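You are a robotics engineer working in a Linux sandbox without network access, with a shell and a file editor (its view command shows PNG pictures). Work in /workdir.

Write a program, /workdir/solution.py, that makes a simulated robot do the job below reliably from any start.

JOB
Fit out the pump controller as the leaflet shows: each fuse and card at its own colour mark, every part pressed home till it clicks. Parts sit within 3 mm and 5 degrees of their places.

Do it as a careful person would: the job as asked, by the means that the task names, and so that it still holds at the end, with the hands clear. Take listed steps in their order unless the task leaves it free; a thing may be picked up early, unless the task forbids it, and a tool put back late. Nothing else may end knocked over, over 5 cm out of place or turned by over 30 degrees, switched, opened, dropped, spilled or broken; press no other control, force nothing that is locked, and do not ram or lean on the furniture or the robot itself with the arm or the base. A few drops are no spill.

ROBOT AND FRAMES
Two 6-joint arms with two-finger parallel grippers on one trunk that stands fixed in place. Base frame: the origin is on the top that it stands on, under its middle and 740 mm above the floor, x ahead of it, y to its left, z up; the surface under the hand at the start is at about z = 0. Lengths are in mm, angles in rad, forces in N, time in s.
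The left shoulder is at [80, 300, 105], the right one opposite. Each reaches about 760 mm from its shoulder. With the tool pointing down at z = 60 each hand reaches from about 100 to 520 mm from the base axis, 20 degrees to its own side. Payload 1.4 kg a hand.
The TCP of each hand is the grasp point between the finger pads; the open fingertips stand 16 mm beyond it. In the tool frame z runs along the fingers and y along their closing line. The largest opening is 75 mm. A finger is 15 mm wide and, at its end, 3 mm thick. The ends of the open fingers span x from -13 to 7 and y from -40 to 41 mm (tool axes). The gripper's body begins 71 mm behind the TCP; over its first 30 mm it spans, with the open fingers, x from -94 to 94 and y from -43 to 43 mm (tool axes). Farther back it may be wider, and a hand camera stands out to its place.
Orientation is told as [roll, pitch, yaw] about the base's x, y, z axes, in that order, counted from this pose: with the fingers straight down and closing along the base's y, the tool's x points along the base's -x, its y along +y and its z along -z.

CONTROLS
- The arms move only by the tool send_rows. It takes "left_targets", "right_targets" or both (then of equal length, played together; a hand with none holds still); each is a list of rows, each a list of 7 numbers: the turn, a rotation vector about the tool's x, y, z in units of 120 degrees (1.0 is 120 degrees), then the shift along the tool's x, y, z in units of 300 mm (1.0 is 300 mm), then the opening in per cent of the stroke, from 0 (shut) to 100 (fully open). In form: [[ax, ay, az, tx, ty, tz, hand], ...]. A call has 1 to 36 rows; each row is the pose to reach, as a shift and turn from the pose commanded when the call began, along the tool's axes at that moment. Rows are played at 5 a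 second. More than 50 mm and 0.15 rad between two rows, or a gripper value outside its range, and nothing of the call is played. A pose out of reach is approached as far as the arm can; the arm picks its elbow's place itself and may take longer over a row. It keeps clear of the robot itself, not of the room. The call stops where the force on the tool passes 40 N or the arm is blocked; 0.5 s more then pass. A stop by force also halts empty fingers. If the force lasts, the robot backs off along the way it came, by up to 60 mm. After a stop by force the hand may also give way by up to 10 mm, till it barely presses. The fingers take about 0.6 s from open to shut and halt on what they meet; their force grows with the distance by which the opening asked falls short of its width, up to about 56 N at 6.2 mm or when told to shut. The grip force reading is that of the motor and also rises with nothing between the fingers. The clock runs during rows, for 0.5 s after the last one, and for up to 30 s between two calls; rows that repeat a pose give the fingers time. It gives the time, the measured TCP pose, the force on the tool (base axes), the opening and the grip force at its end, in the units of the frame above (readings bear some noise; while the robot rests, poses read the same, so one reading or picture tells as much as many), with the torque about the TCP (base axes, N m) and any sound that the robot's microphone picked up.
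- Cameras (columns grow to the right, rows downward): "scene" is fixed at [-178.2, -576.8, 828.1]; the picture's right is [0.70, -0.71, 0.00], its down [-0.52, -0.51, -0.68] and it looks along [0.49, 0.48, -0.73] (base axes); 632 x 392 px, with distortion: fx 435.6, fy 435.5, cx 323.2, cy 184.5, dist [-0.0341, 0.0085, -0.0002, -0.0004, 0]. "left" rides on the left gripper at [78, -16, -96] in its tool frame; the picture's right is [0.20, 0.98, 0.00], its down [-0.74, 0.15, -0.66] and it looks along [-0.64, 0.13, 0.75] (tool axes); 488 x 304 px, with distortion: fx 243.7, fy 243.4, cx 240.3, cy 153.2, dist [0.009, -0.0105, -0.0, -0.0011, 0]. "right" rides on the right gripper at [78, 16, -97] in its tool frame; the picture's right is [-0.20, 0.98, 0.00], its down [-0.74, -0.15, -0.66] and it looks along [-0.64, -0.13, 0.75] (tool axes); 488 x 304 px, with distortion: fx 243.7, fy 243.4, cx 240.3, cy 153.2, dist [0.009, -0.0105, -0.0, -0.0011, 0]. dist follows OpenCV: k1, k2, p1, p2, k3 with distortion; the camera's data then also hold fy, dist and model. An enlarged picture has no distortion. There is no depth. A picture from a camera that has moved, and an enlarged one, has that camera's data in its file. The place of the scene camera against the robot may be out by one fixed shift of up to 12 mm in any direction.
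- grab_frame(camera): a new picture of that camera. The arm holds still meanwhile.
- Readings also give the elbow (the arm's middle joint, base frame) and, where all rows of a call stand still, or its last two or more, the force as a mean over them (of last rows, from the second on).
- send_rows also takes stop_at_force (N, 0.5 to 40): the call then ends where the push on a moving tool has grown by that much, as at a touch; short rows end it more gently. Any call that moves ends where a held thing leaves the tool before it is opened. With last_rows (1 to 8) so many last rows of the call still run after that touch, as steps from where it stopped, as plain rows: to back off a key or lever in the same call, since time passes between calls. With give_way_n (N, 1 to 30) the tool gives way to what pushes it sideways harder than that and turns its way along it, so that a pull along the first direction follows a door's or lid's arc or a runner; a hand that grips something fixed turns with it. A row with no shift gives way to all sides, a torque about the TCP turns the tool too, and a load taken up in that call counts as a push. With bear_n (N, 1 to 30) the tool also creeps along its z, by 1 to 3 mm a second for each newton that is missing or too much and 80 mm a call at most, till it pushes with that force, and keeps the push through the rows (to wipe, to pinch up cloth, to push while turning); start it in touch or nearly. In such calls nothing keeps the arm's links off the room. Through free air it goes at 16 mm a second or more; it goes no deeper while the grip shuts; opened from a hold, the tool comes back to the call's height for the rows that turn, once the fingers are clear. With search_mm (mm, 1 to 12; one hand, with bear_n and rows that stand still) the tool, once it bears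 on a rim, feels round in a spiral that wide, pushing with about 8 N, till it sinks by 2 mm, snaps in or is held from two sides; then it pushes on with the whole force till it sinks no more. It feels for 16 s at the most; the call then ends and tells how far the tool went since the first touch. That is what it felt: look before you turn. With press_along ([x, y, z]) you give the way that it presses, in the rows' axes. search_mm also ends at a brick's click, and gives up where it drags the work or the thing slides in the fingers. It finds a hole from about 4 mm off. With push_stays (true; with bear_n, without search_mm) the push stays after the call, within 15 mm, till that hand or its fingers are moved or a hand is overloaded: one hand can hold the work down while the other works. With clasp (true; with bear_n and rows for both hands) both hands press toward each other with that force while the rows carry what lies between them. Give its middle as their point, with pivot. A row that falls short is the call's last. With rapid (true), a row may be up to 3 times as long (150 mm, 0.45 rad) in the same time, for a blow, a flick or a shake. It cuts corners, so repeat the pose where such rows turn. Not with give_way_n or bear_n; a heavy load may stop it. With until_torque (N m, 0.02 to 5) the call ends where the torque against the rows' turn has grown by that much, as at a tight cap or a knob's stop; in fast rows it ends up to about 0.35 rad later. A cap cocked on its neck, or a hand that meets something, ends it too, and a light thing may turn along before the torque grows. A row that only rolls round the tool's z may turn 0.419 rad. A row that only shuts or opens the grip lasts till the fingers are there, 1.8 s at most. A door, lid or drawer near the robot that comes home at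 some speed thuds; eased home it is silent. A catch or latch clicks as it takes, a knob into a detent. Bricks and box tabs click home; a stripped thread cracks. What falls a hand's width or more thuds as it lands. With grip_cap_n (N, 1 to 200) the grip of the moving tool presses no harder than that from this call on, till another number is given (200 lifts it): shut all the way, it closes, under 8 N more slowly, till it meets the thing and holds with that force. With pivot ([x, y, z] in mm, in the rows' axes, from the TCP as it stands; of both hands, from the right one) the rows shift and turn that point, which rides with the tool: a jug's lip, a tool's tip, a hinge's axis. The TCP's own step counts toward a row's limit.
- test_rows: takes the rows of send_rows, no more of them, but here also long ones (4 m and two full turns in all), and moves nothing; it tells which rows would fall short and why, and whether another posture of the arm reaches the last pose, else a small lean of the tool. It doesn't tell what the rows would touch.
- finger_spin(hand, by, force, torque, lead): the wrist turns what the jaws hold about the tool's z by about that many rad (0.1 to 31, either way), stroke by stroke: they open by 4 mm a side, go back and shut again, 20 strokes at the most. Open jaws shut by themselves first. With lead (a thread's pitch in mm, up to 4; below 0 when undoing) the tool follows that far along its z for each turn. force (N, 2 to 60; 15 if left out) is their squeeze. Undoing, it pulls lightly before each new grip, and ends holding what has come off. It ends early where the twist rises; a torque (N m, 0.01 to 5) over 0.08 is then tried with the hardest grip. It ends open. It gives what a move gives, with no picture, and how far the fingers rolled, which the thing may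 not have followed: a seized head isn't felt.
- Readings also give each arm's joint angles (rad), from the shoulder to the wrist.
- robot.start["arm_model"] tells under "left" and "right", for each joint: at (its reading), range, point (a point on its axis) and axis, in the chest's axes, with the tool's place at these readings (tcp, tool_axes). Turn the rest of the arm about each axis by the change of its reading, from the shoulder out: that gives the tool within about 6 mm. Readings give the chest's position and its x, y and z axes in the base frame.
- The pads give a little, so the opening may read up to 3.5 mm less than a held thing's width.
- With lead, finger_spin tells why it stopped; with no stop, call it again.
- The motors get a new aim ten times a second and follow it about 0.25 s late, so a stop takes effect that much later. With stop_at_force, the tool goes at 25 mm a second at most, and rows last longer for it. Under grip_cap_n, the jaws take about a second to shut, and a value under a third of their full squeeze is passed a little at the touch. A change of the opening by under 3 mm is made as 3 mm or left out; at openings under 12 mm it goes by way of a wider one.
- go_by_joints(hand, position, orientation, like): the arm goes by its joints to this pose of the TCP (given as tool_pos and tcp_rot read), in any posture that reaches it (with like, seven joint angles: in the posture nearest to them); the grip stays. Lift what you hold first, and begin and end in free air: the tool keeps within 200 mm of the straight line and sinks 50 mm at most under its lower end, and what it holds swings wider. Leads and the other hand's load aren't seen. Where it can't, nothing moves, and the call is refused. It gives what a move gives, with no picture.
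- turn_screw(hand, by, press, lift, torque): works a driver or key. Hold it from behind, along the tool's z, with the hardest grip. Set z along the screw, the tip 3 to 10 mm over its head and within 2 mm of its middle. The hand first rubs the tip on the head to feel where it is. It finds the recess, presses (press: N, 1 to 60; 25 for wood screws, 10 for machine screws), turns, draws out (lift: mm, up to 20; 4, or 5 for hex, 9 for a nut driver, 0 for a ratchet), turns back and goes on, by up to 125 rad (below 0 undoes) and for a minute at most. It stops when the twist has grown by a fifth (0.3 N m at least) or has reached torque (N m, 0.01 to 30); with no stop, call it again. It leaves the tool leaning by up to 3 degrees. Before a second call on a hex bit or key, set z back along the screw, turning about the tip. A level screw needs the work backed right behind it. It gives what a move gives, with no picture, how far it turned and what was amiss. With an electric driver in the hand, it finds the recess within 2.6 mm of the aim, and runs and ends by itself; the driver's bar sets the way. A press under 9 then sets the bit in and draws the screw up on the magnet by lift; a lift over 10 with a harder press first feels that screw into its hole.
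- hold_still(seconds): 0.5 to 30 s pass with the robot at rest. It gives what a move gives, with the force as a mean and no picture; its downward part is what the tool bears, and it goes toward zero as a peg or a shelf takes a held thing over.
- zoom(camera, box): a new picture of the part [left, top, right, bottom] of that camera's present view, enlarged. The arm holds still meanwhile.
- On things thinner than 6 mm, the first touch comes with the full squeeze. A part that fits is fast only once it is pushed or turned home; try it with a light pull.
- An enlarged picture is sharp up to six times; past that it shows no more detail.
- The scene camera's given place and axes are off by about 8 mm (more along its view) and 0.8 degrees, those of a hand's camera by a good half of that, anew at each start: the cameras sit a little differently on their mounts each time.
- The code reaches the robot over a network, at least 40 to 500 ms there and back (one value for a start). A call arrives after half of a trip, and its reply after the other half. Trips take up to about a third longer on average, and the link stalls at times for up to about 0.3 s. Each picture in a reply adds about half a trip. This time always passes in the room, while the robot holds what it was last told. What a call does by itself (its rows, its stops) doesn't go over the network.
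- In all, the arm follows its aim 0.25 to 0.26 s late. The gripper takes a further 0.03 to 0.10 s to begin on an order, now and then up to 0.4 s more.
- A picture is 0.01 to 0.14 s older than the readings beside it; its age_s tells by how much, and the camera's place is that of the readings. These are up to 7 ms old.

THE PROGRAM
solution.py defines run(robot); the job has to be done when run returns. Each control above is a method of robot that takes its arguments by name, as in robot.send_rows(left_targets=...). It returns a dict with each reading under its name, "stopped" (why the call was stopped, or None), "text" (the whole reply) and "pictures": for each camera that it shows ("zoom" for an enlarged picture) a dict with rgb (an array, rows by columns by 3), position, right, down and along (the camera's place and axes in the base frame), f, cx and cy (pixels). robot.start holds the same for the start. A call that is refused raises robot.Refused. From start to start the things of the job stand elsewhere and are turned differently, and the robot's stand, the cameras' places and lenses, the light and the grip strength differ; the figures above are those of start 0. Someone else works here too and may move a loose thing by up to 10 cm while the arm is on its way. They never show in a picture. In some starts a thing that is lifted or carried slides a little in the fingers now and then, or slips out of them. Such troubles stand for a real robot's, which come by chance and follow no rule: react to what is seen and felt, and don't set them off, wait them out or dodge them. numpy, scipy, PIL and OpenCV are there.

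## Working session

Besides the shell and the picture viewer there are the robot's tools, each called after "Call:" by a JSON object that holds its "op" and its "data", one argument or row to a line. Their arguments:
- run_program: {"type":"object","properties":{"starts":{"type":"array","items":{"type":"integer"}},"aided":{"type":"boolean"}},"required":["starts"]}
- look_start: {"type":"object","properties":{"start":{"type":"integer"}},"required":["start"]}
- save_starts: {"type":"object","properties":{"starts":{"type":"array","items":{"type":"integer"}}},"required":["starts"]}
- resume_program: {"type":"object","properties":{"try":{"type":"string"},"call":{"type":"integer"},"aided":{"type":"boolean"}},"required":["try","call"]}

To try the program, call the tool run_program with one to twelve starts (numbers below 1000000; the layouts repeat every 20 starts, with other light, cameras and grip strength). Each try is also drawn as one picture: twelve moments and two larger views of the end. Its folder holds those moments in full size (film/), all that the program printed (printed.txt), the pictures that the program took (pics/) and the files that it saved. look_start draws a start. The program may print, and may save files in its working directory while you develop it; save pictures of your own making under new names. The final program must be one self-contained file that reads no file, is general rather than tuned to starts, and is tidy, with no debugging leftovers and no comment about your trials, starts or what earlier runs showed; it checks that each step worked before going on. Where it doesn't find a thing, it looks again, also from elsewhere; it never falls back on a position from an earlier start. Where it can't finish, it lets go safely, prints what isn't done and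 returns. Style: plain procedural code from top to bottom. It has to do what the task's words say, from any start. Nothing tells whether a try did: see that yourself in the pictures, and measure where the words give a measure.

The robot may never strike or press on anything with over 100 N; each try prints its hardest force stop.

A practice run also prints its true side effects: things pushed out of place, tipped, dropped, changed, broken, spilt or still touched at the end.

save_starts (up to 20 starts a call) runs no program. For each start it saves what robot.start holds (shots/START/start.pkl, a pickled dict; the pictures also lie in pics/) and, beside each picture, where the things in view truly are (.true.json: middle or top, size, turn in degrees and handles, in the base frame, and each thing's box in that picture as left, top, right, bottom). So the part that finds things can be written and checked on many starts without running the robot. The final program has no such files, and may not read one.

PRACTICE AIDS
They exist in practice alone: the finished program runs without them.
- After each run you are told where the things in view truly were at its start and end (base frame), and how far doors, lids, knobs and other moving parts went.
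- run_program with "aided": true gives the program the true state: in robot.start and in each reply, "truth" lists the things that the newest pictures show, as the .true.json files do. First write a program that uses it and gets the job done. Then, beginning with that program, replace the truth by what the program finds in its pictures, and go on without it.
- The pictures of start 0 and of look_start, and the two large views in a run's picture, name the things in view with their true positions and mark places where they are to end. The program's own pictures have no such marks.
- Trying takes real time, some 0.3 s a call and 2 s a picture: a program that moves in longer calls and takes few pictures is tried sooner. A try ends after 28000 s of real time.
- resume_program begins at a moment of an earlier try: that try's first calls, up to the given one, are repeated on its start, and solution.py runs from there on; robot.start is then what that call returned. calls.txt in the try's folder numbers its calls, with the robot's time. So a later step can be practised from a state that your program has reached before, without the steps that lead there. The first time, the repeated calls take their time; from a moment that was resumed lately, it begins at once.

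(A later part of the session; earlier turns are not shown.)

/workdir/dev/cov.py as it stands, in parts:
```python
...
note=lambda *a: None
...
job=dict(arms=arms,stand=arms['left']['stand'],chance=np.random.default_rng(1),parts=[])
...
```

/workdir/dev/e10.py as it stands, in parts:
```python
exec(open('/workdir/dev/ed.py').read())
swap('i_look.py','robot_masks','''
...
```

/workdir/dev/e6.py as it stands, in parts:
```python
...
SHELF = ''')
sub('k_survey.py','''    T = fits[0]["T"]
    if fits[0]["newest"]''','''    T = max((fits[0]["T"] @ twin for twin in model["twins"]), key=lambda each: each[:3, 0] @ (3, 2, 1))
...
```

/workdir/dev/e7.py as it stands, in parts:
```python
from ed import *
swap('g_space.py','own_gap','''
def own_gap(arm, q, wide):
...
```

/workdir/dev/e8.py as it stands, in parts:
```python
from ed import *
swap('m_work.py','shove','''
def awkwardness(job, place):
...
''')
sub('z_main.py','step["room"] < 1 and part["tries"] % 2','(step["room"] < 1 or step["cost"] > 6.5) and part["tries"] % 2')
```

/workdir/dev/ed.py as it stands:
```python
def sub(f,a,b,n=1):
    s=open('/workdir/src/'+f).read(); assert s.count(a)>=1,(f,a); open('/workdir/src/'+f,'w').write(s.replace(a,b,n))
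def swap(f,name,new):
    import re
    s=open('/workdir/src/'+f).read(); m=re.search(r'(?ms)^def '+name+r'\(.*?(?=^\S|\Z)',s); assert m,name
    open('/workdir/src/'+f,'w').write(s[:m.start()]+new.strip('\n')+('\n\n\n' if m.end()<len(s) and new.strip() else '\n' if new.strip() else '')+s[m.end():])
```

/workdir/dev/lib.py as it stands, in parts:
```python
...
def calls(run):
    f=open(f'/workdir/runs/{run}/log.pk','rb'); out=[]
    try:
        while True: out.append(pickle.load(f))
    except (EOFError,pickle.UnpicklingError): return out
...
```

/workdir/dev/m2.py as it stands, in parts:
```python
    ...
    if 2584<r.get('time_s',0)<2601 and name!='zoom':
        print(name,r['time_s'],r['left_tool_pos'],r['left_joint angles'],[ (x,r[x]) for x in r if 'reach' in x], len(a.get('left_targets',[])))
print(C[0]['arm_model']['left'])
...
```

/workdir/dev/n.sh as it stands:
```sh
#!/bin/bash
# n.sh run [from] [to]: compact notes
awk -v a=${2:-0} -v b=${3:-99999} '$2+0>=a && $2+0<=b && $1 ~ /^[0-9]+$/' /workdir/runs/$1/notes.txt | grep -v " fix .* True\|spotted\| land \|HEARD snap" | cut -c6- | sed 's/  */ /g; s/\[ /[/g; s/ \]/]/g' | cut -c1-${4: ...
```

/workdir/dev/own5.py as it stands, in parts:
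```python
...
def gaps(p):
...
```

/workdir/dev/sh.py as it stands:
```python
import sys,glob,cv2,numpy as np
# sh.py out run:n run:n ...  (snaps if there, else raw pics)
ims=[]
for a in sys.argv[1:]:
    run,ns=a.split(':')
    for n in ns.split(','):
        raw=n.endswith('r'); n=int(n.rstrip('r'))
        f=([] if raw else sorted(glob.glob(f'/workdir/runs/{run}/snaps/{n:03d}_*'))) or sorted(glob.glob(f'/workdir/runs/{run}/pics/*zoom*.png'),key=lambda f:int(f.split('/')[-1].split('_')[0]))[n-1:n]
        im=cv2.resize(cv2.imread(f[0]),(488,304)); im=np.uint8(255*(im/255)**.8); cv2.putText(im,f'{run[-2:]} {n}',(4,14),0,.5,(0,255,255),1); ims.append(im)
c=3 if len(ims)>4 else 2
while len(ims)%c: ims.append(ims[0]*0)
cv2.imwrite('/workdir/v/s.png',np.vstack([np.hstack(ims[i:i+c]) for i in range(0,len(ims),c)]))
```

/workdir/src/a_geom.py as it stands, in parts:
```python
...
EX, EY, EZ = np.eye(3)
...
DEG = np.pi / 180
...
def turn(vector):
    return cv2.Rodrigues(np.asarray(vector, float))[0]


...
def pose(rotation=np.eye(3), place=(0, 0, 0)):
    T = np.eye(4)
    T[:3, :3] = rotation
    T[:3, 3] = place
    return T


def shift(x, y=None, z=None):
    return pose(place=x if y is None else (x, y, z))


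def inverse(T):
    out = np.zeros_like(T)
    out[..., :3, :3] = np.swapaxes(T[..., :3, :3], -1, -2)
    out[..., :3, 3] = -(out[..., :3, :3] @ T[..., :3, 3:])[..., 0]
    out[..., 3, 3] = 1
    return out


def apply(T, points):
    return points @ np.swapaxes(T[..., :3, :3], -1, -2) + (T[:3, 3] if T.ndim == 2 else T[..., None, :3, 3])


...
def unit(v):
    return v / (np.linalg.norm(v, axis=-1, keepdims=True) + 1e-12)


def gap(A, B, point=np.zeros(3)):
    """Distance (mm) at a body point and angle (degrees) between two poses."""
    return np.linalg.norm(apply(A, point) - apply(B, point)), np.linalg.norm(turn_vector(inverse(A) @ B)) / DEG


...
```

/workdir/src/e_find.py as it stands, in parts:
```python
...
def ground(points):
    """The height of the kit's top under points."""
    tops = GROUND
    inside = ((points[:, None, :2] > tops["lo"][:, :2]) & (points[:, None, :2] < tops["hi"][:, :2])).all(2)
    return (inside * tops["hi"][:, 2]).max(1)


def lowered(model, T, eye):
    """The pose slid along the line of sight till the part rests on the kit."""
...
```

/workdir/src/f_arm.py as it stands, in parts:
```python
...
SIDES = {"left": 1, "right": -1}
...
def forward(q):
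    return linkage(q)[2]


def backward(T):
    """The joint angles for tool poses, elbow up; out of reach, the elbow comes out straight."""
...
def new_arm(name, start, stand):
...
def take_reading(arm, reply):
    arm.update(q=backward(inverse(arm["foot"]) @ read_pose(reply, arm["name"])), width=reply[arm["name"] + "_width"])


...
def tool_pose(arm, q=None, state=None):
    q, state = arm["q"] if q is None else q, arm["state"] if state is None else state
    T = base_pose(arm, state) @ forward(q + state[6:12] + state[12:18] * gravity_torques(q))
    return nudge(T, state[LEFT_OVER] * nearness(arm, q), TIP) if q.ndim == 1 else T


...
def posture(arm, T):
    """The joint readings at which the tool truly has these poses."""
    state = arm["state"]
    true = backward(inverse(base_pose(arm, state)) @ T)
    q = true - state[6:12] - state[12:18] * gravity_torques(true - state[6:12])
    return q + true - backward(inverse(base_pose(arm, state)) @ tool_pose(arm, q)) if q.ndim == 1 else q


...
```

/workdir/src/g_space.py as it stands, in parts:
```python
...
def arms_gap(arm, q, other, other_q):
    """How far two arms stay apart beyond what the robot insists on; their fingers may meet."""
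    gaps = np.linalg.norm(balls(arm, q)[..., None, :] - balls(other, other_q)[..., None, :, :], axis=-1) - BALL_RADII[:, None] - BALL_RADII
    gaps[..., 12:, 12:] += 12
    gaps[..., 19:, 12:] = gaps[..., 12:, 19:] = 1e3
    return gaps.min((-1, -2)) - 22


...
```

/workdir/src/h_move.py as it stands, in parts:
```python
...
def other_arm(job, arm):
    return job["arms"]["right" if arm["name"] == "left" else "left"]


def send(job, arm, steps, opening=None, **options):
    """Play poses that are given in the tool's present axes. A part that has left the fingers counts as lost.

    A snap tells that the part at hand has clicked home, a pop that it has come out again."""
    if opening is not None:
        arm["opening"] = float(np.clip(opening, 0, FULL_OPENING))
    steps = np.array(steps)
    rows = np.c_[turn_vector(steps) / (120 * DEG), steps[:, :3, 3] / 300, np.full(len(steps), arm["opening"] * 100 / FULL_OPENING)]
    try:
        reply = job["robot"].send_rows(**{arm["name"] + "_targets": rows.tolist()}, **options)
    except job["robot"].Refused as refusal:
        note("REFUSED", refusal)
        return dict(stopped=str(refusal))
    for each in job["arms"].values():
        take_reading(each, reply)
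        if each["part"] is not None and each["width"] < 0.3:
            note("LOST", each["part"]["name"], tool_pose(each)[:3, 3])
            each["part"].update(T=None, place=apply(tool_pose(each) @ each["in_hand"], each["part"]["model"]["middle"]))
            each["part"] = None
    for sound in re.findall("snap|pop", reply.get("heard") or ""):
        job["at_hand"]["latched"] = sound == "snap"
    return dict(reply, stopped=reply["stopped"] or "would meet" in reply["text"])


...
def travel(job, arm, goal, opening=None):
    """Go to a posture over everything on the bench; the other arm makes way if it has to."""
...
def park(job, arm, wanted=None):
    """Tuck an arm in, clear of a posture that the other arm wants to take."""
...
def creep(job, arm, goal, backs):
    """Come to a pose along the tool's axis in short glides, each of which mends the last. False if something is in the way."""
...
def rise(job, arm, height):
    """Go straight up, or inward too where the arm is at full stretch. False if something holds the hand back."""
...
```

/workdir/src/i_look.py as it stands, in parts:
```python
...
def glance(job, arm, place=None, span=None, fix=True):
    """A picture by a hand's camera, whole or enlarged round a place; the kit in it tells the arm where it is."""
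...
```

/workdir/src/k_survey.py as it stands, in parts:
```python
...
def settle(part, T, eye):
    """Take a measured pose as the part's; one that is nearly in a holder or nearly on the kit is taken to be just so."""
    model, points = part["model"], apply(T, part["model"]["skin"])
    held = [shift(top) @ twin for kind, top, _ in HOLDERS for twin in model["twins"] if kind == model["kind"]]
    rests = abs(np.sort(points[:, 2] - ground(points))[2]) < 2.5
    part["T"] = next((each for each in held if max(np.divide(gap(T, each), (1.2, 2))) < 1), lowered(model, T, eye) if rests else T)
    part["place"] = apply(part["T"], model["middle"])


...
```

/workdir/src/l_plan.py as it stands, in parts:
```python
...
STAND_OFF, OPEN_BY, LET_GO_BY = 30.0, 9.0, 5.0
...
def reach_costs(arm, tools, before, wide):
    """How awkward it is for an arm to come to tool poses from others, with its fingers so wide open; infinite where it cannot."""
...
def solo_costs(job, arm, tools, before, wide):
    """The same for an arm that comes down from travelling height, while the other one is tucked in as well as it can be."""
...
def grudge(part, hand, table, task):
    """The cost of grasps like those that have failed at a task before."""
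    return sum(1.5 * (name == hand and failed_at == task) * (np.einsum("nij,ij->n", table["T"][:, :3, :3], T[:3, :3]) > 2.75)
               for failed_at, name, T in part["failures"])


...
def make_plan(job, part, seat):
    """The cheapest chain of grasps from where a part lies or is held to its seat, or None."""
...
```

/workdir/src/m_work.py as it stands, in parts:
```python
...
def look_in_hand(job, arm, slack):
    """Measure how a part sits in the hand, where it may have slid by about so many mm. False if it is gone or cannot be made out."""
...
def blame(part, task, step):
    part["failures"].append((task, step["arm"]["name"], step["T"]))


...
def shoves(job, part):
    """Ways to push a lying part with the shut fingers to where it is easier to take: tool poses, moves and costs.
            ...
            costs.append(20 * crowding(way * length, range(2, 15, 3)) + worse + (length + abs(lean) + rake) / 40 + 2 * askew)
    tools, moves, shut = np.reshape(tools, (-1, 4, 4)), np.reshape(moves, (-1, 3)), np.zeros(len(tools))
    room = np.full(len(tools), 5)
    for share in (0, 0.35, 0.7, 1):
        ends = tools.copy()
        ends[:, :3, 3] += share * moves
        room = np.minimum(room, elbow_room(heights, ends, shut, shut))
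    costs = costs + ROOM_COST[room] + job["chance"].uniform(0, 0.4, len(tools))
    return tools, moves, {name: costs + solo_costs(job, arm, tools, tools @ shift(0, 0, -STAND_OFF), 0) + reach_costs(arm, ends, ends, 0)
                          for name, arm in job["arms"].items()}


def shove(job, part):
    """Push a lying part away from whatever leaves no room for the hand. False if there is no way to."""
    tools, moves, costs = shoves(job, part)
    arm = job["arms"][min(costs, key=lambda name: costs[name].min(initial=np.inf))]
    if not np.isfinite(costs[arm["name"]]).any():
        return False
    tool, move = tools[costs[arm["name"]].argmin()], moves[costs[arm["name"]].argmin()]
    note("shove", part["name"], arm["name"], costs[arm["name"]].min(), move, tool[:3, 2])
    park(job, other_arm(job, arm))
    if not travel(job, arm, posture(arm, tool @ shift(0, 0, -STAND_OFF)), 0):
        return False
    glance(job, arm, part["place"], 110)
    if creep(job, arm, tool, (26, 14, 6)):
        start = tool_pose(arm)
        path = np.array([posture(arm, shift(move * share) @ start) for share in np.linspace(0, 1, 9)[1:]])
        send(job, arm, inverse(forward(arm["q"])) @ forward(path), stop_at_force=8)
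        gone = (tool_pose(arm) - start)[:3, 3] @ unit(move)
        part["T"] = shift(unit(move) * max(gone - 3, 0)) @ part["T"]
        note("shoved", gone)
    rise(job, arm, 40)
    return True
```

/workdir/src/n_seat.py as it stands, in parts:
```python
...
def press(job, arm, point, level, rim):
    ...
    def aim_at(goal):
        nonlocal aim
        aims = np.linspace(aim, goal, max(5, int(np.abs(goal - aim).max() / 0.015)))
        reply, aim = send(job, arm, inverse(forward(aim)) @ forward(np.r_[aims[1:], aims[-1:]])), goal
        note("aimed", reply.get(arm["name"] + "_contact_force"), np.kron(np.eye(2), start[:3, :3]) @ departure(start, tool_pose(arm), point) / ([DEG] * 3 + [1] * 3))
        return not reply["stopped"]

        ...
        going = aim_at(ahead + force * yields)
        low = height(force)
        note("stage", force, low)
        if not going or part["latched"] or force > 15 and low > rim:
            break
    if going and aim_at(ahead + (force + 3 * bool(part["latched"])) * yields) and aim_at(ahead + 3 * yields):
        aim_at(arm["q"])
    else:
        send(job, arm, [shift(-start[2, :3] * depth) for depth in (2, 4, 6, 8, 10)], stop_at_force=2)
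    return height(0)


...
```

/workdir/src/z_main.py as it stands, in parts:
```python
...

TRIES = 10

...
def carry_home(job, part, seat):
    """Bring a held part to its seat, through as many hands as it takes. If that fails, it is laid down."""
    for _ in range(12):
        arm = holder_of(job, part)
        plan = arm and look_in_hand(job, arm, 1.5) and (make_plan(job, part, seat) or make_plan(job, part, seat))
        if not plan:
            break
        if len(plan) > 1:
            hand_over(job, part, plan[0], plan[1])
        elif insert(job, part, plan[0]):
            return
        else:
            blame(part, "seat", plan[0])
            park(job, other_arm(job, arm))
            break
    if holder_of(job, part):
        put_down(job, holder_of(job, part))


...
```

```bash
cd /workdir && grep -n "def lowered" -A22 src/e_find.py; grep -n "def ground" -A10 src/*.py; grep -h "shoved" runs/02[478]*/notes.txt -B4 | grep "shove" | awk '{if($4=="shove"){printf "%s | ", $0} else print $5}' | sed 's/^ *[0-9]* *//' | cut -c1-130; cd dev; cat > m4.py <<'EOF'
exec(open('lib.py').read())
for run in ['028_start125','028_start127','028_start122']:
  C=calls(run); prev=None
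  for name,a,r in C[1:]:
    if a.get('stop_at_force')==8:
        h='left' if 'left_targets' in a else 'right'
        print(run,r['time_s'],prev[h+'_contact_force'],r[h+'_contact_force'],np.subtract(r[h+'_tool_pos'],prev[h+'_tool_pos']),(r['stopped'] or '')[:150])
    if name=='send_rows': prev=r
EOF
python m4.py
```

```text
155:def lowered(model, T, eye):
156-    """The pose slid along the line of sight till the part rests on the kit."""
157-    way = unit(apply(T, model["middle"]) - eye)
158-    for _ in range(2):
159-        points = apply(T, model["skin"])
160-        T = shift(way * np.clip(np.sort(points[:, 2] - ground(points))[2], -12, 40) / max(-way[2], 0.3)) @ T
161-    return T
162-
163-
164-def refine(views, model, T, reaches=(0.8, 0.5, 0.3)):
165-    """A lying part's pose fitted to the edges that the views show within so many mm, with its worth in square mm."""
166-    shots = shots_of(views, model, T)
167-    scales = np.array([view["f"] / np.linalg.norm(apply(T, model["middle"]) - view["camera"][:3, 3]) for view in views])
168-    for stage in np.array_split(reaches, len(reaches) // 3):
169-        prior = information(8, 4)
170-        prior[3:, 3:] += np.outer(T[2, :3], T[2, :3]) / 2.0 ** 2
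171-        fit = fit_edges(shots, model, T, prior, np.int32(2 + scales[0] * stage), model["middle"], spacing=3 + scales[0])
172-        T = fit["T"]
173-    fit.update(appraise(shots, model, T))
174-    return dict(fit, worth=fit["score"] / np.sum(scales ** 2) * plausibility(model, T))
175-
176-
177-def plausibility(model, T):
src/e_find.py:148:def ground(points):
src/e_find.py-149-    """The height of the kit's top under points."""
src/e_find.py-150-    tops = GROUND
src/e_find.py-151-    inside = ((points[:, None, :2] > tops["lo"][:, :2]) & (points[:, None, :2] < tops["hi"][:, :2])).all(2)
src/e_find.py-152-    return (inside * tops["hi"][:, 2]).max(1)
src/e_find.py-153-
src/e_find.py-154-
src/e_find.py-155-def lowered(model, T, eye):
src/e_find.py-156-    """The pose slid along the line of sight till the part rests on the kit."""
src/e_find.py-157-    way = unit(apply(T, model["middle"]) - eye)
src/e_find.py-158-    for _ in range(2):
673.9 p118 shove cooler left 4.03 [ -6.   -10.39   0.  ] [-0.3   0.17 -0.94] | 6.44
700.9 p124 shove cooler left 5.52 [ -6.   -10.39   0.  ] [-0.3   0.17 -0.94] | 4.28
731.8 p130 shove cooler left 6.49 [ -3.11 -11.59   0.  ] [-0.33  0.09 -0.94] | 5.98
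761.1 p136 shove cooler left 7.43 [ -3.11 -11.59   0.  ] [-0.33  0.09 -0.94] | 8.06
882.2 p155 shove green fuse right 1.76 [  8.8  -32.84   0.  ] [ 0.  0. -1.] | 32.32
948.8 p165 shove blue fuse right 0.60 [-12.   0.   0.] [ 0.  0. -1.] | 2.18
701.9 p106 shove cooler left 0.76 [-10.39  -6.     0.  ] [ 0.  0. -1.] | 6.32
259.2 p50 shove wireless left 4.63 [-8.49  8.49  0.  ] [-0.24 -0.24 -0.94] | 7.79
291.5 p53 shove wireless left 6.55 [-8.49  8.49  0.  ] [-0.24 -0.24 -0.94] | 9.23
2018.3 p365 shove plug right 5.04 [-12.   0.   0.] [ 0.    0.34 -0.94] | 6.35
2087.3 p374 shove plug right 7.08 [-8.49 -8.49  0.  ] [-0.24  0.24 -0.94] | 6.67
2227.0 p391 shove plug right 6.88 [-8.49  8.49  0.  ] [-0.24 -0.24 -0.94] | 4.43
695.9 p112 shove green fuse right 2.48 [-18.   0.   0.] [ 0.  0. -1.] | 12.40
1302.2 p195 shove plug right 1.51 [-17.39  -4.66   0.  ] [ 0.  0. -1.] | 13.00
581.8 p112 shove blue fuse right 1.65 [25.  0.  0.] [ 0.  0. -1.] | -0.46
722.3 p132 shove yellow fuse right 2.69 [  6.47 -24.15   0.  ] [ 0.  0. -1.] | 21.91
744.4 p135 shove blue fuse right 1.68 [25.  0.  0.] [ 0.  0. -1.] | 0.69
768.6 p138 shove yellow fuse right 2.14 [17.39  4.66  0.  ] [ 0.  0. -1.] | 8.88
872.8 p156 shove blue fuse right 1.64 [25.  0.  0.] [ 0.  0. -1.] | -0.82
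243.3 p55 shove cooler left 2.54 [ 8.8  32.84  0.  ] [-0.14 -0.54 -0.83] | 27.68
609.0 p119 shove plug right 1.76 [ 29.44 -17.     0.  ] [-0.48  0.28 -0.83] | 32.73
836.0 p161 shove yellow fuse right 2.35 [-34.   0.   0.] [ 0.34 -0.   -0.94] | 27.84
962.9 p181 shove blue fuse right 2.77 [ -0. -12.   0.] [ 0.  0. -1.] | 6.05
656.4 p125 shove red fuse right 1.42 [-6.47 24.15  0.  ] [ 0.33  0.09 -0.94] | 16.78
678.5 p128 shove blue fuse right 1.59 [  8.8  -32.84   0.  ] [ 0.  0. -1.] | 26.29
676.3 p116 shove green fuse right 1.32 [ 8.8  32.84  0.  ] [ 0.  0. -1.] | 23.24
825.8 p136 shove blue fuse right 1.58 [  6.   -10.39   0.  ] [ 0.  0. -1.] | 9.27
993.2 p159 shove blue fuse right 1.35 [ 8.49 -8.49  0.  ] [ 0.  0. -1.] | 0.09
2772.3 p421 shove white card right -0.26 [ 21.65 -12.5    0.  ] [ 0.17  0.3  -0.94] | 21.67
551.5 p91 shove green fuse right 2.71 [  8.8  -32.84   0.  ] [ 0.  0. -1.] | 27.71
752.6 p113 shove red fuse right 1.42 [34.  0.  0.] [ 0.  0. -1.] | 6.61
981.4 p147 shove red fuse right 1.31 [25.  0.  0.] [ 0.  0. -1.] | -0.35
1012.7 p150 shove red fuse right 1.24 [25.  0.  0.] [ 0.  0. -1.] | 4.26
1041.1 p154 shove red fuse right 1.14 [25.  0.  0.] [ 0.  0. -1.] | 10.11
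1071.2 p157 shove red fuse right 1.27 [ 12.73 -12.73   0.  ] [ 0.  0. -1.] | 9.09
1019.8 p139 shove green fuse right 2.16 [-24.15  -6.47   0.  ] [ 0.33  0.09 -0.94] | 18.33
822.3 p153 shove green fuse right 1.63 [25.  0.  0.] [ 0.  0. -1.] | -1.61
2087.6 p360 shove yellow card left 1.03 [15.59 -9.    0.  ] [ 0.  0. -1.] | 2.81
580.2 p116 shove yellow fuse right 2.07 [  8.8  -32.84   0.  ] [ 0.  0. -1.] | 30.58
028_start125 570.8 [0.5, -0.7, 1.1] [-0.2, 0.7, 0.4] [  7.8 -27.5  -0.5] 
028_start125 767.0 [-2.5, 0.0, 0.3] [0.8, 0.6, 0.7] [6.3 0.9 0. ] stopped in row 8 (right hand): the force on the tool changed by as much as was asked; the commanded pose now lies on the row's line, as far along as t
028_start125 1002.7 [-0.4, -1.1, 1.1] [0.3, 0.7, 0.3] [-0.6 -2.1  0. ] stopped in row 7 (right hand): the force on the tool changed by as much as was asked; the commanded pose now lies on the row's line, as far along as t
028_start125 1026.9 [-0.3, 0.0, 0.8] [1.2, 0.2, 1.0] [ 4.  -1.9  0. ] stopped in row 8 (right hand): the force on the tool changed by as much as was asked; the commanded pose now lies on the row's line, as far along as t
028_start125 1062.6 [-1.7, -0.5, 0.5] [-6.4, 0.8, 2.0] [ 9.9 -1.  -0.9] 
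028_start125 1085.3 [-0.4, 0.5, 1.1] [-2.7, 1.2, 0.1] [ 5.6 -7.5  0. ] 
028_start127 835.4 [1.7, -1.8, 2.2] [0.0, -0.8, -0.1] [-1.8  0.1 -0.4] stopped in row 7 (right hand): the force on the tool changed by as much as was asked; the commanded pose now lies on the row's line, as far along as t
028_start127 2103.1 [1.9, 0.5, 1.9] [2.4, -0.9, 1.4] [ 2.1 -1.9  0. ] stopped in row 7 (left hand): the force on the tool changed by as much as was asked; the commanded pose now lies on the row's line, as far along as th
028_start122 669.0 [0.3, 0.5, 0.6] [-1.6, -2.4, 0.8] [-5.7 15.1 -0.2] 
028_start122 695.5 [0.5, 0.3, 0.9] [-0.3, 1.0, 1.2] [  7.8 -24.3  -0.6] 
```

```bash
cd /workdir && python dev/sh.py 028_start125:112,114,146,148,156,159 && grep -n "HOLDERS" -A8 src/b_kit.py | head -50; grep -n "def relief" -A40 src/j_grasp.py
```

```text
52:HOLDERS = ([("converter", (116.5, 321.9, 17), (28.1, 35.1)), ("processor", (52.6, 321.9, 17), (36.1, 55.1)),
53-            ("cooler", (-9.3, 321.9, 15), (25.1, 41.1)), ("wireless", (-73.2, 321.9, 17), (33.1, 28.1))]
54-           + [("card", (x, 221.9, 17.9), (12.2, 63.2)) for x in (66.7, 0.8, -65.1)]
55-           + [(kind, (x, y, top), size) for y in (-191.8, -247.8, -303.8, -357.8) for kind, x, top, size in
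56-              (("relay", 64.7, 20.9, (32.2, 32.2)), ("fuse", -5.2, 16.9, (14.1, 27.1)), ("plug", -67.1, 17.9, (13.8, 26.1)))])
57-PRINTED_FRAMES = [(116.3, 321.8, 37.2, 49.2), (52.5, 321.8, 45.1, 69.4), (-9.4, 321.8, 35.3, 53.2), (-73.2, 321.8, 45.3, 41.2),
58-                  (0.6, 221.9, 161, 81.4), (64.5, -274.9, 47.2, 207.2), (-5.3, -274.9, 31.3, 207.2), (-68.2, -274.9, 33.2, 207.2)]
59-
60-
--
79:    for holder in HOLDERS:
80-        rows += socket_rows(*holder, MAT_TOP, "pink", "maroon")
81-    rows += block("steel", -0.2, 0, 185.1, 305.3, MAT_TOP, 13.4) + block("pcb", -0.1, 0, 169.9, 290, 19.7, BOARD_TOP)
82-    for socket in SOCKETS:
83-        rows += socket_rows(*socket, BOARD_TOP, {"relay": "grey", "plug": "green"}.get(socket[0], "black"), "hole")
84-    for colour, y in zip(FUSE_COLOURS, CHANNELS):
85-        rows += paint(colour, -7.05, y, 4.2, 22.2, BOARD_TOP) + paint("black", -27.7, y, 4.5, 7.5, BOARD_TOP)
86-    for colour, x in zip(CARD_COLOURS, (66, 35, 4)):
87-        rows += paint(colour, x, 134.5, 9.3, 7.25, BOARD_TOP)
77:def relief(things, place):
78-    """The heights round a place on a 1 mm grid, in layers that are widened by 0, 1, 2 ... mm."""
79-    far, side = 20000.0, 2 * RELIEF_SPAN + 1
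80-    camera = pose(DOWN, (place[0], place[1], far))
81-    x, y = np.mgrid[-RELIEF_SPAN:RELIEF_SPAN + 1, -RELIEF_SPAN:RELIEF_SPAN + 1].reshape(2, -1)
82-    hits = [cast(dict(f=far, c=np.zeros(2)), placed(things, camera), chunk) for chunk in np.array_split(np.c_[-x, y] * 1.0, 12)]
83-    layers = [np.maximum(far - np.concatenate([hit["depth"] for hit in hits]), 0).reshape(side, side).astype(np.float32)]
84-    for radius in range(22):
85-        layers.append(cv2.dilate(layers[-1], cv2.getStructuringElement((cv2.MORPH_RECT, cv2.MORPH_CROSS)[radius % 3 > 0], (3, 3))))
86-    return dict(layers=np.array(layers), corner=np.asarray(place[:2]) - RELIEF_SPAN)
87-
88-
89-def elbow_room(heights, tools, shut, wide):
90-    """For tool poses: by how many mm (up to 5) the hand may stray sideways as it comes in and shuts; -1 if it collides."""
91-    room = np.full(len(tools), 5)
92-    extra = np.clip((HAND_DISTANCE - 15) * 0.17, 0, 17).astype(int)
93-    lift = 0.2 + 0.07 * np.maximum(HAND_DISTANCE - 8, 0)
94-    for width, back in ((wide, 0), (shut, 0), ((shut + wide) / 2, 0), (wide, 9), (wide, 22)):
95-        live = np.flatnonzero(room >= 0)
96-        points = apply(tools[live], hand_points(width[live]) - back * EZ)
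97-        i, j = np.moveaxis(np.clip(points[..., :2] - heights["corner"] + 0.5, 0, 2 * RELIEF_SPAN).astype(int), -1, 0)
98-        above = points[..., 2] - lift
99-        free = sum((above > heights["layers"][extra + radius, i, j]).all(1).astype(int) for radius in range(6))
100-        room[live] = np.minimum(room[live], free - 1)
101-    return room
```

View /workdir/v/s.png

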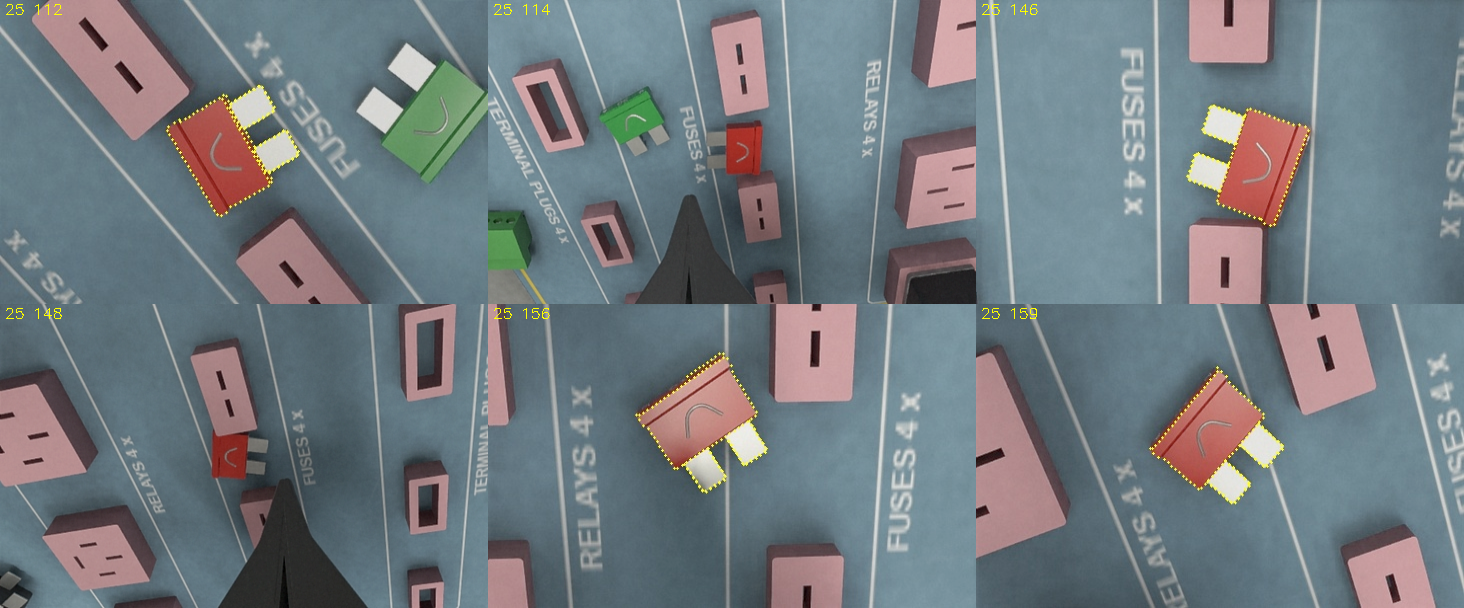

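```bash
cd /workdir/dev; cat > m5.py <<'EOF'
exec(open('lib.py').read())
for run in ['028_start125','028_start127','028_start122','028_start121']:
  C=calls(run); arms={n:new_arm(n,C[0],np.eye(4)) for n in SIDES}
  last={n:np.zeros(6) for n in SIDES}; data=[]
  for name,a,r in C[1:]:
    if name!='send_rows': continue
    h='left' if 'left_targets' in a else 'right'; arm=arms[h]; rows=np.array(a[h+'_targets']); q0=arm['q']
    T=np.array([pose(turn(x[:3]*120*DEG),x[3:6]*300) for x in rows]); path=np.r_[[q0],backward(forward(q0)@T)]
    for e in arms.values(): take_reading(e,r)
    dq=path[-1]-q0; err=arm['q']-path[-1]
    d=np.diff(path,axis=0); mono=(np.abs(d.sum(0))>0.98*np.abs(d).sum(0))
    if not r['stopped'] and np.abs(r[h+'_contact_force']).max()<4 and np.abs(dq).max()<0.25: data.append((dq,err,last[h].copy(),mono))
    for j in range(6):
        # direction of last substantial run
        k=len(d)-1; s=0
        while k>=0 and (s*d[k,j]>=0 or abs(d[k,j])<1e-4): s+=d[k,j]; k-=1
        if abs(s)>0.035: last[h][j]=np.sign(s)
        elif abs(s)>0.002 and np.sign(s)!=last[h][j]: last[h][j]=0
  dq,err,las,mono=map(np.array,zip(*data))
  out=[]
  for j in range(6):
    rev=(np.abs(dq[:,j])>0.04)&(las[:,j]*dq[:,j]<0)&mono[:,j]; same=(np.abs(dq[:,j])>0.04)&(las[:,j]*dq[:,j]>0)&mono[:,j]
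    out.append('j%d rev %.4f (%d) same %.4f'%(j,np.median(-err[rev,j]*np.sign(dq[rev,j])) if rev.any() else 0,rev.sum(),np.median(-err[same,j]*np.sign(dq[same,j])) if same.any() else 0))
  print(run,' | '.join(out))
  prev=None
  for name,a,r in C[1:]:
    if a.get('stop_at_force')==8:
        h='left' if 'left_targets' in a else 'right'; arm=arms[h]; take_reading(arm,prev); q0=arm['q']; x=np.array(a[h+'_targets'])[-1]
        want=backward(forward(q0)@pose(turn(x[:3]*120*DEG),x[3:6]*300))-q0; take_reading(arm,r)
        print('   want',np.round(want*1000),'got',np.round((arm['q']-q0)*1000),(r['stopped'] or '')[150:])
    if name=='send_rows': prev=r
EOF
python m5.py
```

```text
028_start125 j0 rev 0.0036 (6) same -0.0010 | j1 rev 0.0038 (23) same 0.0025 | j2 rev 0.0105 (32) same 0.0028 | j3 rev 0.0072 (38) same 0.0009 | j4 rev 0.0096 (7) same 0.0049 | j5 rev 0.0014 (10) same -0.0039
   want [-128.   -0.    1.    0.    1. -128.] got [-120.    3.   -1.    1.  -24. -118.] 
   want [  14.  127. -129.    1.    0.   14.] got [  6. 102. -99.  82.   0.   2.] he tool got
   want [-23.  89. -95.   5.   0. -23.] got [-11.  57. -57.  66.  -5.  -5.] he tool got
   want [-23.  89. -95.   5.   0. -23.] got [-16.  74. -76.  68.  -7.  -9.] he tool got
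   want [-22.  89. -96.   6.   0. -22.] got [-17.  89. -90.  59.  -7. -13.] 
   want [-48.  37. -46.   9.   1. -48.] got [-39.  34. -41.  28. -23. -37.] 
028_start127 j0 rev 0.0022 (7) same -0.0016 | j1 rev 0.0057 (24) same 0.0003 | j2 rev 0.0077 (31) same 0.0043 | j3 rev 0.0074 (32) same 0.0019 | j4 rev 0.0035 (6) same 0.0023 | j5 rev 0.0052 (2) same -0.0008
   want [  6.  94. -94.  -0.  -0.   6.] got [  0.  52. -50.  62.   0.  -4.] he tool got
   want [-19.  59. -88.  28.   0. -19.] got [ -5.  19. -27.  21.  -1. -10.] e tool got
028_start122 j0 rev 0.0056 (7) same -0.0007 | j1 rev 0.0081 (21) same 0.0012 | j2 rev 0.0086 (25) same 0.0041 | j3 rev 0.0070 (25) same 0.0005 | j4 rev 0.0065 (6) same -0.0018 | j5 rev 0.0025 (4) same -0.0016
   want [ 89.  26. -27.   8.  29.  84.] got [ 79.  23. -24.  20.  55.  79.] 
   want [-96.  -6.   9.  -3.   1. -96.] got [-89.  -6.  11.  -9. -28. -81.] 
028_start121 j0 rev 0.0026 (14) same 0.0004 | j1 rev 0.0052 (26) same 0.0002 | j2 rev 0.0086 (36) same 0.0044 | j3 rev 0.0085 (37) same 0.0009 | j4 rev 0.0034 (10) same 0.0012 | j5 rev 0.0055 (10) same 0.0006
```

```bash
cd /workdir && f(){ echo "== $1"; dev/n.sh 028_start$1 $2 $3 170 | grep -v "aimed\|study\|crept\|giver" | cut -c1-150 | tail -$4; }; f 120 930 953 12; f 120 986 1048 12;  f 120 1120 1144 10; f 127 565 585 10; f 121 880 927 7; f 128 441 480 7; f 126 430 476 6; f 129 2140 2175 5; f 123 1150 1183 5; f 127 860 903 5; f 126 2500 2564 14
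```

```text
== 120
 936.8 p175 stage 0 8.03
 938.6 p175 stage 4 8.14
 940.4 p175 stage 9 8.26
 942.2 p175 stage 14 5.64
 944.0 p175 stage 19 2.03
 950.2 p175 PUSH green fuse 0 True 1.37 [0.05 -0.43 -0.05 0.89 -1.21 1.37] (0, 0)
== 120
 986.8 p182 TRY green fuse 2
1030.0 p187 stage 0 1.06
1031.8 p187 stage 4 0.92
1033.6 p187 stage 9 0.51
1035.4 p187 stage 14 0.47
1037.2 p187 stage 19 0.17
1039.0 p187 stage 25 -1.35
1040.8 p187 stage 31 -3.95
== 120
1127.3 p201 stage 0 7.31
1129.2 p201 stage 4 7.18
1130.9 p201 stage 9 6.80
1132.7 p201 stage 14 1.93
1138.1 p201 PUSH yellow fuse 0 True 1.66 [0.05 -0.47 0.07 0.92 -0.48 1.66] (0, 0)
1142.6 p201 STOPPED stopped in row 6 (left hand): the held thing left the tool; the commanded pose is now the measured one
== 127
 570.7 p113 stage 0 5.96
 572.4 p113 stage 4 4.86
 574.0 p113 stage 9 4.22
 575.7 p113 stage 14 -0.75
 580.6 p113 PUSH yellow fuse 0 True -0.13 [0.02 -0.4 0.39 -0.53 0.49 -0.13] (0, 0)
 583.3 p113 STOPPED stopped in row 3 (right hand): the held thing left the tool; the commanded pose is now the measured one
 585.0 p114 seated? yellow fuse 0.63 2.50 [-0.02 -0.08 0.11 0.01 0. 0.44]
 585.0 p114 RESULT yellow fuse True
 585.0 p114 TRY red fuse 1
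== 121
 906.4 p165 shut 17.70 19.00
 908.3 p166 in hand 0.58 1.97 102 [0.02 -0.29 0.03 -1.01 -0.07 -0.23] 0.00
 908.3 p166 plan yellow fuse 9.77 ('right', 'y', 0.27, 0.0) ('left', 'y', 0.57, 1.1) ('right', 'x', 0.68, 1.3)
 913.2 p167 in hand 0.66 -2.02 40 [0. -24.77 -0.01 2.79 -0. -3.78] 0.00
 913.2 p168 in hand 0.67 -2.05 38 [0.03 -1.64 -0.04 0.19 0. -0.23] 0.00
 913.2 p168 plan yellow fuse inf
 913.2 p168 plan yellow fuse inf
== 128
 448.6 p97 plan green fuse 10.10 ('right', 'y', 0.28, 2.9) ('left', 'y', 0.3, 1.7) ('right', 'x', 0.88, 1.0)
 459.4 p98 before pick 0.62 2.51 [-0.52 8.85 1.73 -0.18 -1.67 -0.04]
 459.4 p98 pick right 2 0.79 [0.44 0.24 -0.86] [-91.85 -311.69 25.46]
 467.7 p98 shut 17.80 19.00
 469.4 p99 in hand 0.66 2.00 186 [-1.52 0.32 2.13 -1.21 0.09 -1.87] 0.00
 469.4 p99 plan green fuse inf
 469.4 p99 plan green fuse inf
== 126
 435.3 p67 to take 0.64 -0.26 298 [1.43 -0.65 2.59 2.16 2.68 -3.13]
 445.0 p67 shut 23.60 24.80
 453.8 p68 in hand 0.41 0.42 226 [-0.35 11.09 -0.73 -0.22 -0.48 0.68] 0.00
 453.8 p68 plan converter 0.73 ('left', 'x', 0.9, 0.7)
 459.6 p70 in hand 0.53 0.37 279 [0.54 -15.09 -0.28 -2.12 0.17 3.46] 0.00
== 129
2145.8 p345 to take 0.52 1.13 52 [0.76 -0.11 -0.03 0.53 -0.82 -1.93]
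2153.9 p345 shut 11.00 10.90
2161.7 p346 in hand 0.45 -2.49 76 [-0.48 2.92 -0.58 1.66 -0.12 0.33] 0.00
== 123
1155.6 p191 to take 0.46 -0.06 234 [-2.98 0.54 -1.22 1.03 0.04 1.59]
1162.7 p191 shut 19.50 20.30
1169.8 p192 in hand 0.39 -1.11 208 [-0.15 -1.95 0.13 -0.3 0.05 -0.18] 0.00
== 127
 873.1 p160 to take 0.57 0.97 30 [0.05 -0.01 -0.19 1.42 -0.21 -1.13]
 879.9 p160 shut 4.00 5.05
 888.4 p161 in hand 0.50 0.00 31 [-0.01 0.05 -0.01 0.08 0. -0.04] 0.00
 888.4 p161 plan green fuse 7.59 ('left', 'x', 0.78, 7.6)
 893.6 p163 in hand 0.71 0.79 53 [-0.83 -15.63 0.44 -2.57 0.21 -2.35] 0.00
== 126
2511.6 p345 stage 14 -0.75
2517.7 p345 PUSH white card 0 True -0.19 [0.23 -0.12 -0.05 0.17 0.11 -0.19] (0, 0)
2521.5 p346 seated? white card 0.61 1.91 [-0.45 -6.55 -0.22 0.16 -0.07 4.89]
2536.8 p347 stage 0 4.26
2538.8 p347 stage 4 0.42
2540.8 p347 stage 9 0.06
2542.8 p347 stage 14 -0.21
2544.8 p347 stage 19 -0.36
2546.8 p347 stage 25 -1.98
2548.8 p347 stage 31 -5.23
2557.6 p348 seated? white card 0.68 2.80 [-1.25 -0.52 0.19 0.07 -0.27 1.28]
2557.6 p348 pressed top None [0.34 0.56 0.7]
2557.6 p348 RESULT white card True
2563.7 p348 cpu 207.33 wall 5066.05 MB 344.21
```

```bash
cd /workdir && cat > dev/e11.py <<'EOF'
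exec(open('/workdir/dev/ed.py').read())
sub('g_space.py','''    gaps[..., 12:, 12:] += 12
''','''    gaps[..., 12:, 12:] += 12
    gaps[..., 4, :] -= 12
    gaps[..., 4] -= 12
''')
sub('g_space.py','their fingers may meet."""','their fingers may meet, their elbows need more room."""')
sub('k_survey.py','''    model, points = part["model"], apply(T, part["model"]["skin"])
    held''','''    model, resting = part["model"], lowered(part["model"], T, eye)
    held''')
sub('k_survey.py','''    rests = abs(np.sort(points[:, 2] - ground(points))[2]) < 2.5
''','')
sub('k_survey.py','lowered(model, T, eye) if rests else T)','resting if gap(T, resting)[0] < 3.2 else T)')
sub('m_work.py','''    return tools, moves, {name: costs + solo_costs(job, arm, tools, tools @ shift(0, 0, -STAND_OFF), 0) + reach_costs(arm, ends, ends, 0)
                          for name, arm in job["arms"].items()}''','''    return tools, moves, {name: costs + solo_costs(job, arm, tools, tools @ shift(0, 0, -STAND_OFF), 0) + reach_costs(arm, ends, ends, 0)
                          + grudge(part, name, dict(T=tools), "shove") for name, arm in job["arms"].items()}''')
swap('m_work.py','shove','''
def shove(job, part):
    """Push a lying part away from whatever leaves no room for the hand. False if there is no way to.

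    The joints' lag lets the fingertips dip on the way in or out, so they aim a little higher."""
    tools, moves, costs = shoves(job, part)
    arm = job["arms"][min(costs, key=lambda name: costs[name].min(initial=np.inf))]
    if not np.isfinite(costs[arm["name"]]).any():
        return False
    tool, move, gone = tools[costs[arm["name"]].argmin()], moves[costs[arm["name"]].argmin()], 0
    note("shove", part["name"], arm["name"], costs[arm["name"]].min(), move, tool[:3, 2])
    park(job, other_arm(job, arm))
    if travel(job, arm, posture(arm, tool @ shift(0, 0, -STAND_OFF)), 0):
        glance(job, arm, part["place"], 110)
        if creep(job, arm, tool, (26, 14, 6)):
            start, lift = tool_pose(arm), 2 * abs(unit(move) @ unit((tool - arm["base"])[:3, 3]))
            path = np.array([posture(arm, shift(move * share + lift * EZ) @ start) for share in np.linspace(0, 1, 9)[1:]])
            send(job, arm, inverse(forward(arm["q"])) @ forward(path), stop_at_force=13)
            gone = (tool_pose(arm) - start)[:3, 3] @ unit(move)
            part["T"] = shift(unit(move) * max(gone - 3, 0)) @ part["T"]
            note("shoved", gone)
        rise(job, arm, 40)
    if gone < 0.4 * np.linalg.norm(move):
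        blame(part, "shove", dict(arm=arm, T=tool))
    return True
''')
sub('z_main.py','''        plan = arm and look_in_hand(job, arm, 1.5) and (make_plan(job, part, seat) or make_plan(job, part, seat))
''','''        seen = arm and (look_in_hand(job, arm, 1.5) or park(job, arm) and look_in_hand(job, arm, 2))
        plan = seen and (make_plan(job, part, seat) or make_plan(job, part, seat))
''')
sub('z_main.py','TRIES = 10','TRIES = 14')
EOF
python dev/e11.py && python build.py && cat src/a_geom.py | sed -n 1,63p; cat dev/cov2.py | head -40
```

```text
2705 lines
import functools
import itertools
import math
import re

import cv2
import numpy as np
from scipy.spatial.transform import Rotation

EX, EY, EZ = np.eye(3)
DOWN = np.diag([-1.0, 1.0, -1.0])
DEG = np.pi / 180


# ---------------------------------------------------------------- rigid motions

def turn(vector):
    return cv2.Rodrigues(np.asarray(vector, float))[0]


def turn_vector(matrix):
    return Rotation.from_matrix(matrix[..., :3, :3]).as_rotvec()


def pose(rotation=np.eye(3), place=(0, 0, 0)):
    T = np.eye(4)
    T[:3, :3] = rotation
    T[:3, 3] = place
    return T


def shift(x, y=None, z=None):
    return pose(place=x if y is None else (x, y, z))


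def inverse(T):
    out = np.zeros_like(T)
    out[..., :3, :3] = np.swapaxes(T[..., :3, :3], -1, -2)
    out[..., :3, 3] = -(out[..., :3, :3] @ T[..., :3, 3:])[..., 0]
    out[..., 3, 3] = 1
    return out


def apply(T, points):
    return points @ np.swapaxes(T[..., :3, :3], -1, -2) + (T[:3, 3] if T.ndim == 2 else T[..., None, :3, 3])


def about(point, vector):
    R = turn(vector)
    return pose(R, point - R @ point)


def unit(v):
    return v / (np.linalg.norm(v, axis=-1, keepdims=True) + 1e-12)


def gap(A, B, point=np.zeros(3)):
    """Distance (mm) at a body point and angle (degrees) between two poses."""
    return np.linalg.norm(apply(A, point) - apply(B, point)), np.linalg.norm(turn_vector(inverse(A) @ B)) / DEG


def some(table, chosen):
    return {key: column[chosen] for key, column in table.items()}
exec(open('cov.py').read().split("if __name__")[0])
for kind in POS:
    out=[]
    for rad in (80,92,105):
        ok=[]
        for k in range(4):
            p=lay(kind,rad); job['parts']=[p]
            t=time.time()
            tools,moves,costs=shoves(job,p); c=costs['left']
            if not np.isfinite(c).any(): ok.append('--'); continue
            i=c.argmin(); ok.append('%+d/%d'%(np.linalg.norm((p['place']+moves[i]-B)[:2])-rad-4,np.arccos(-tools[i][2,2])/DEG))
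        out.append(' '.join(ok))
    print(kind,' | '.join(out),'%.1fs'%(time.time()-t))
```

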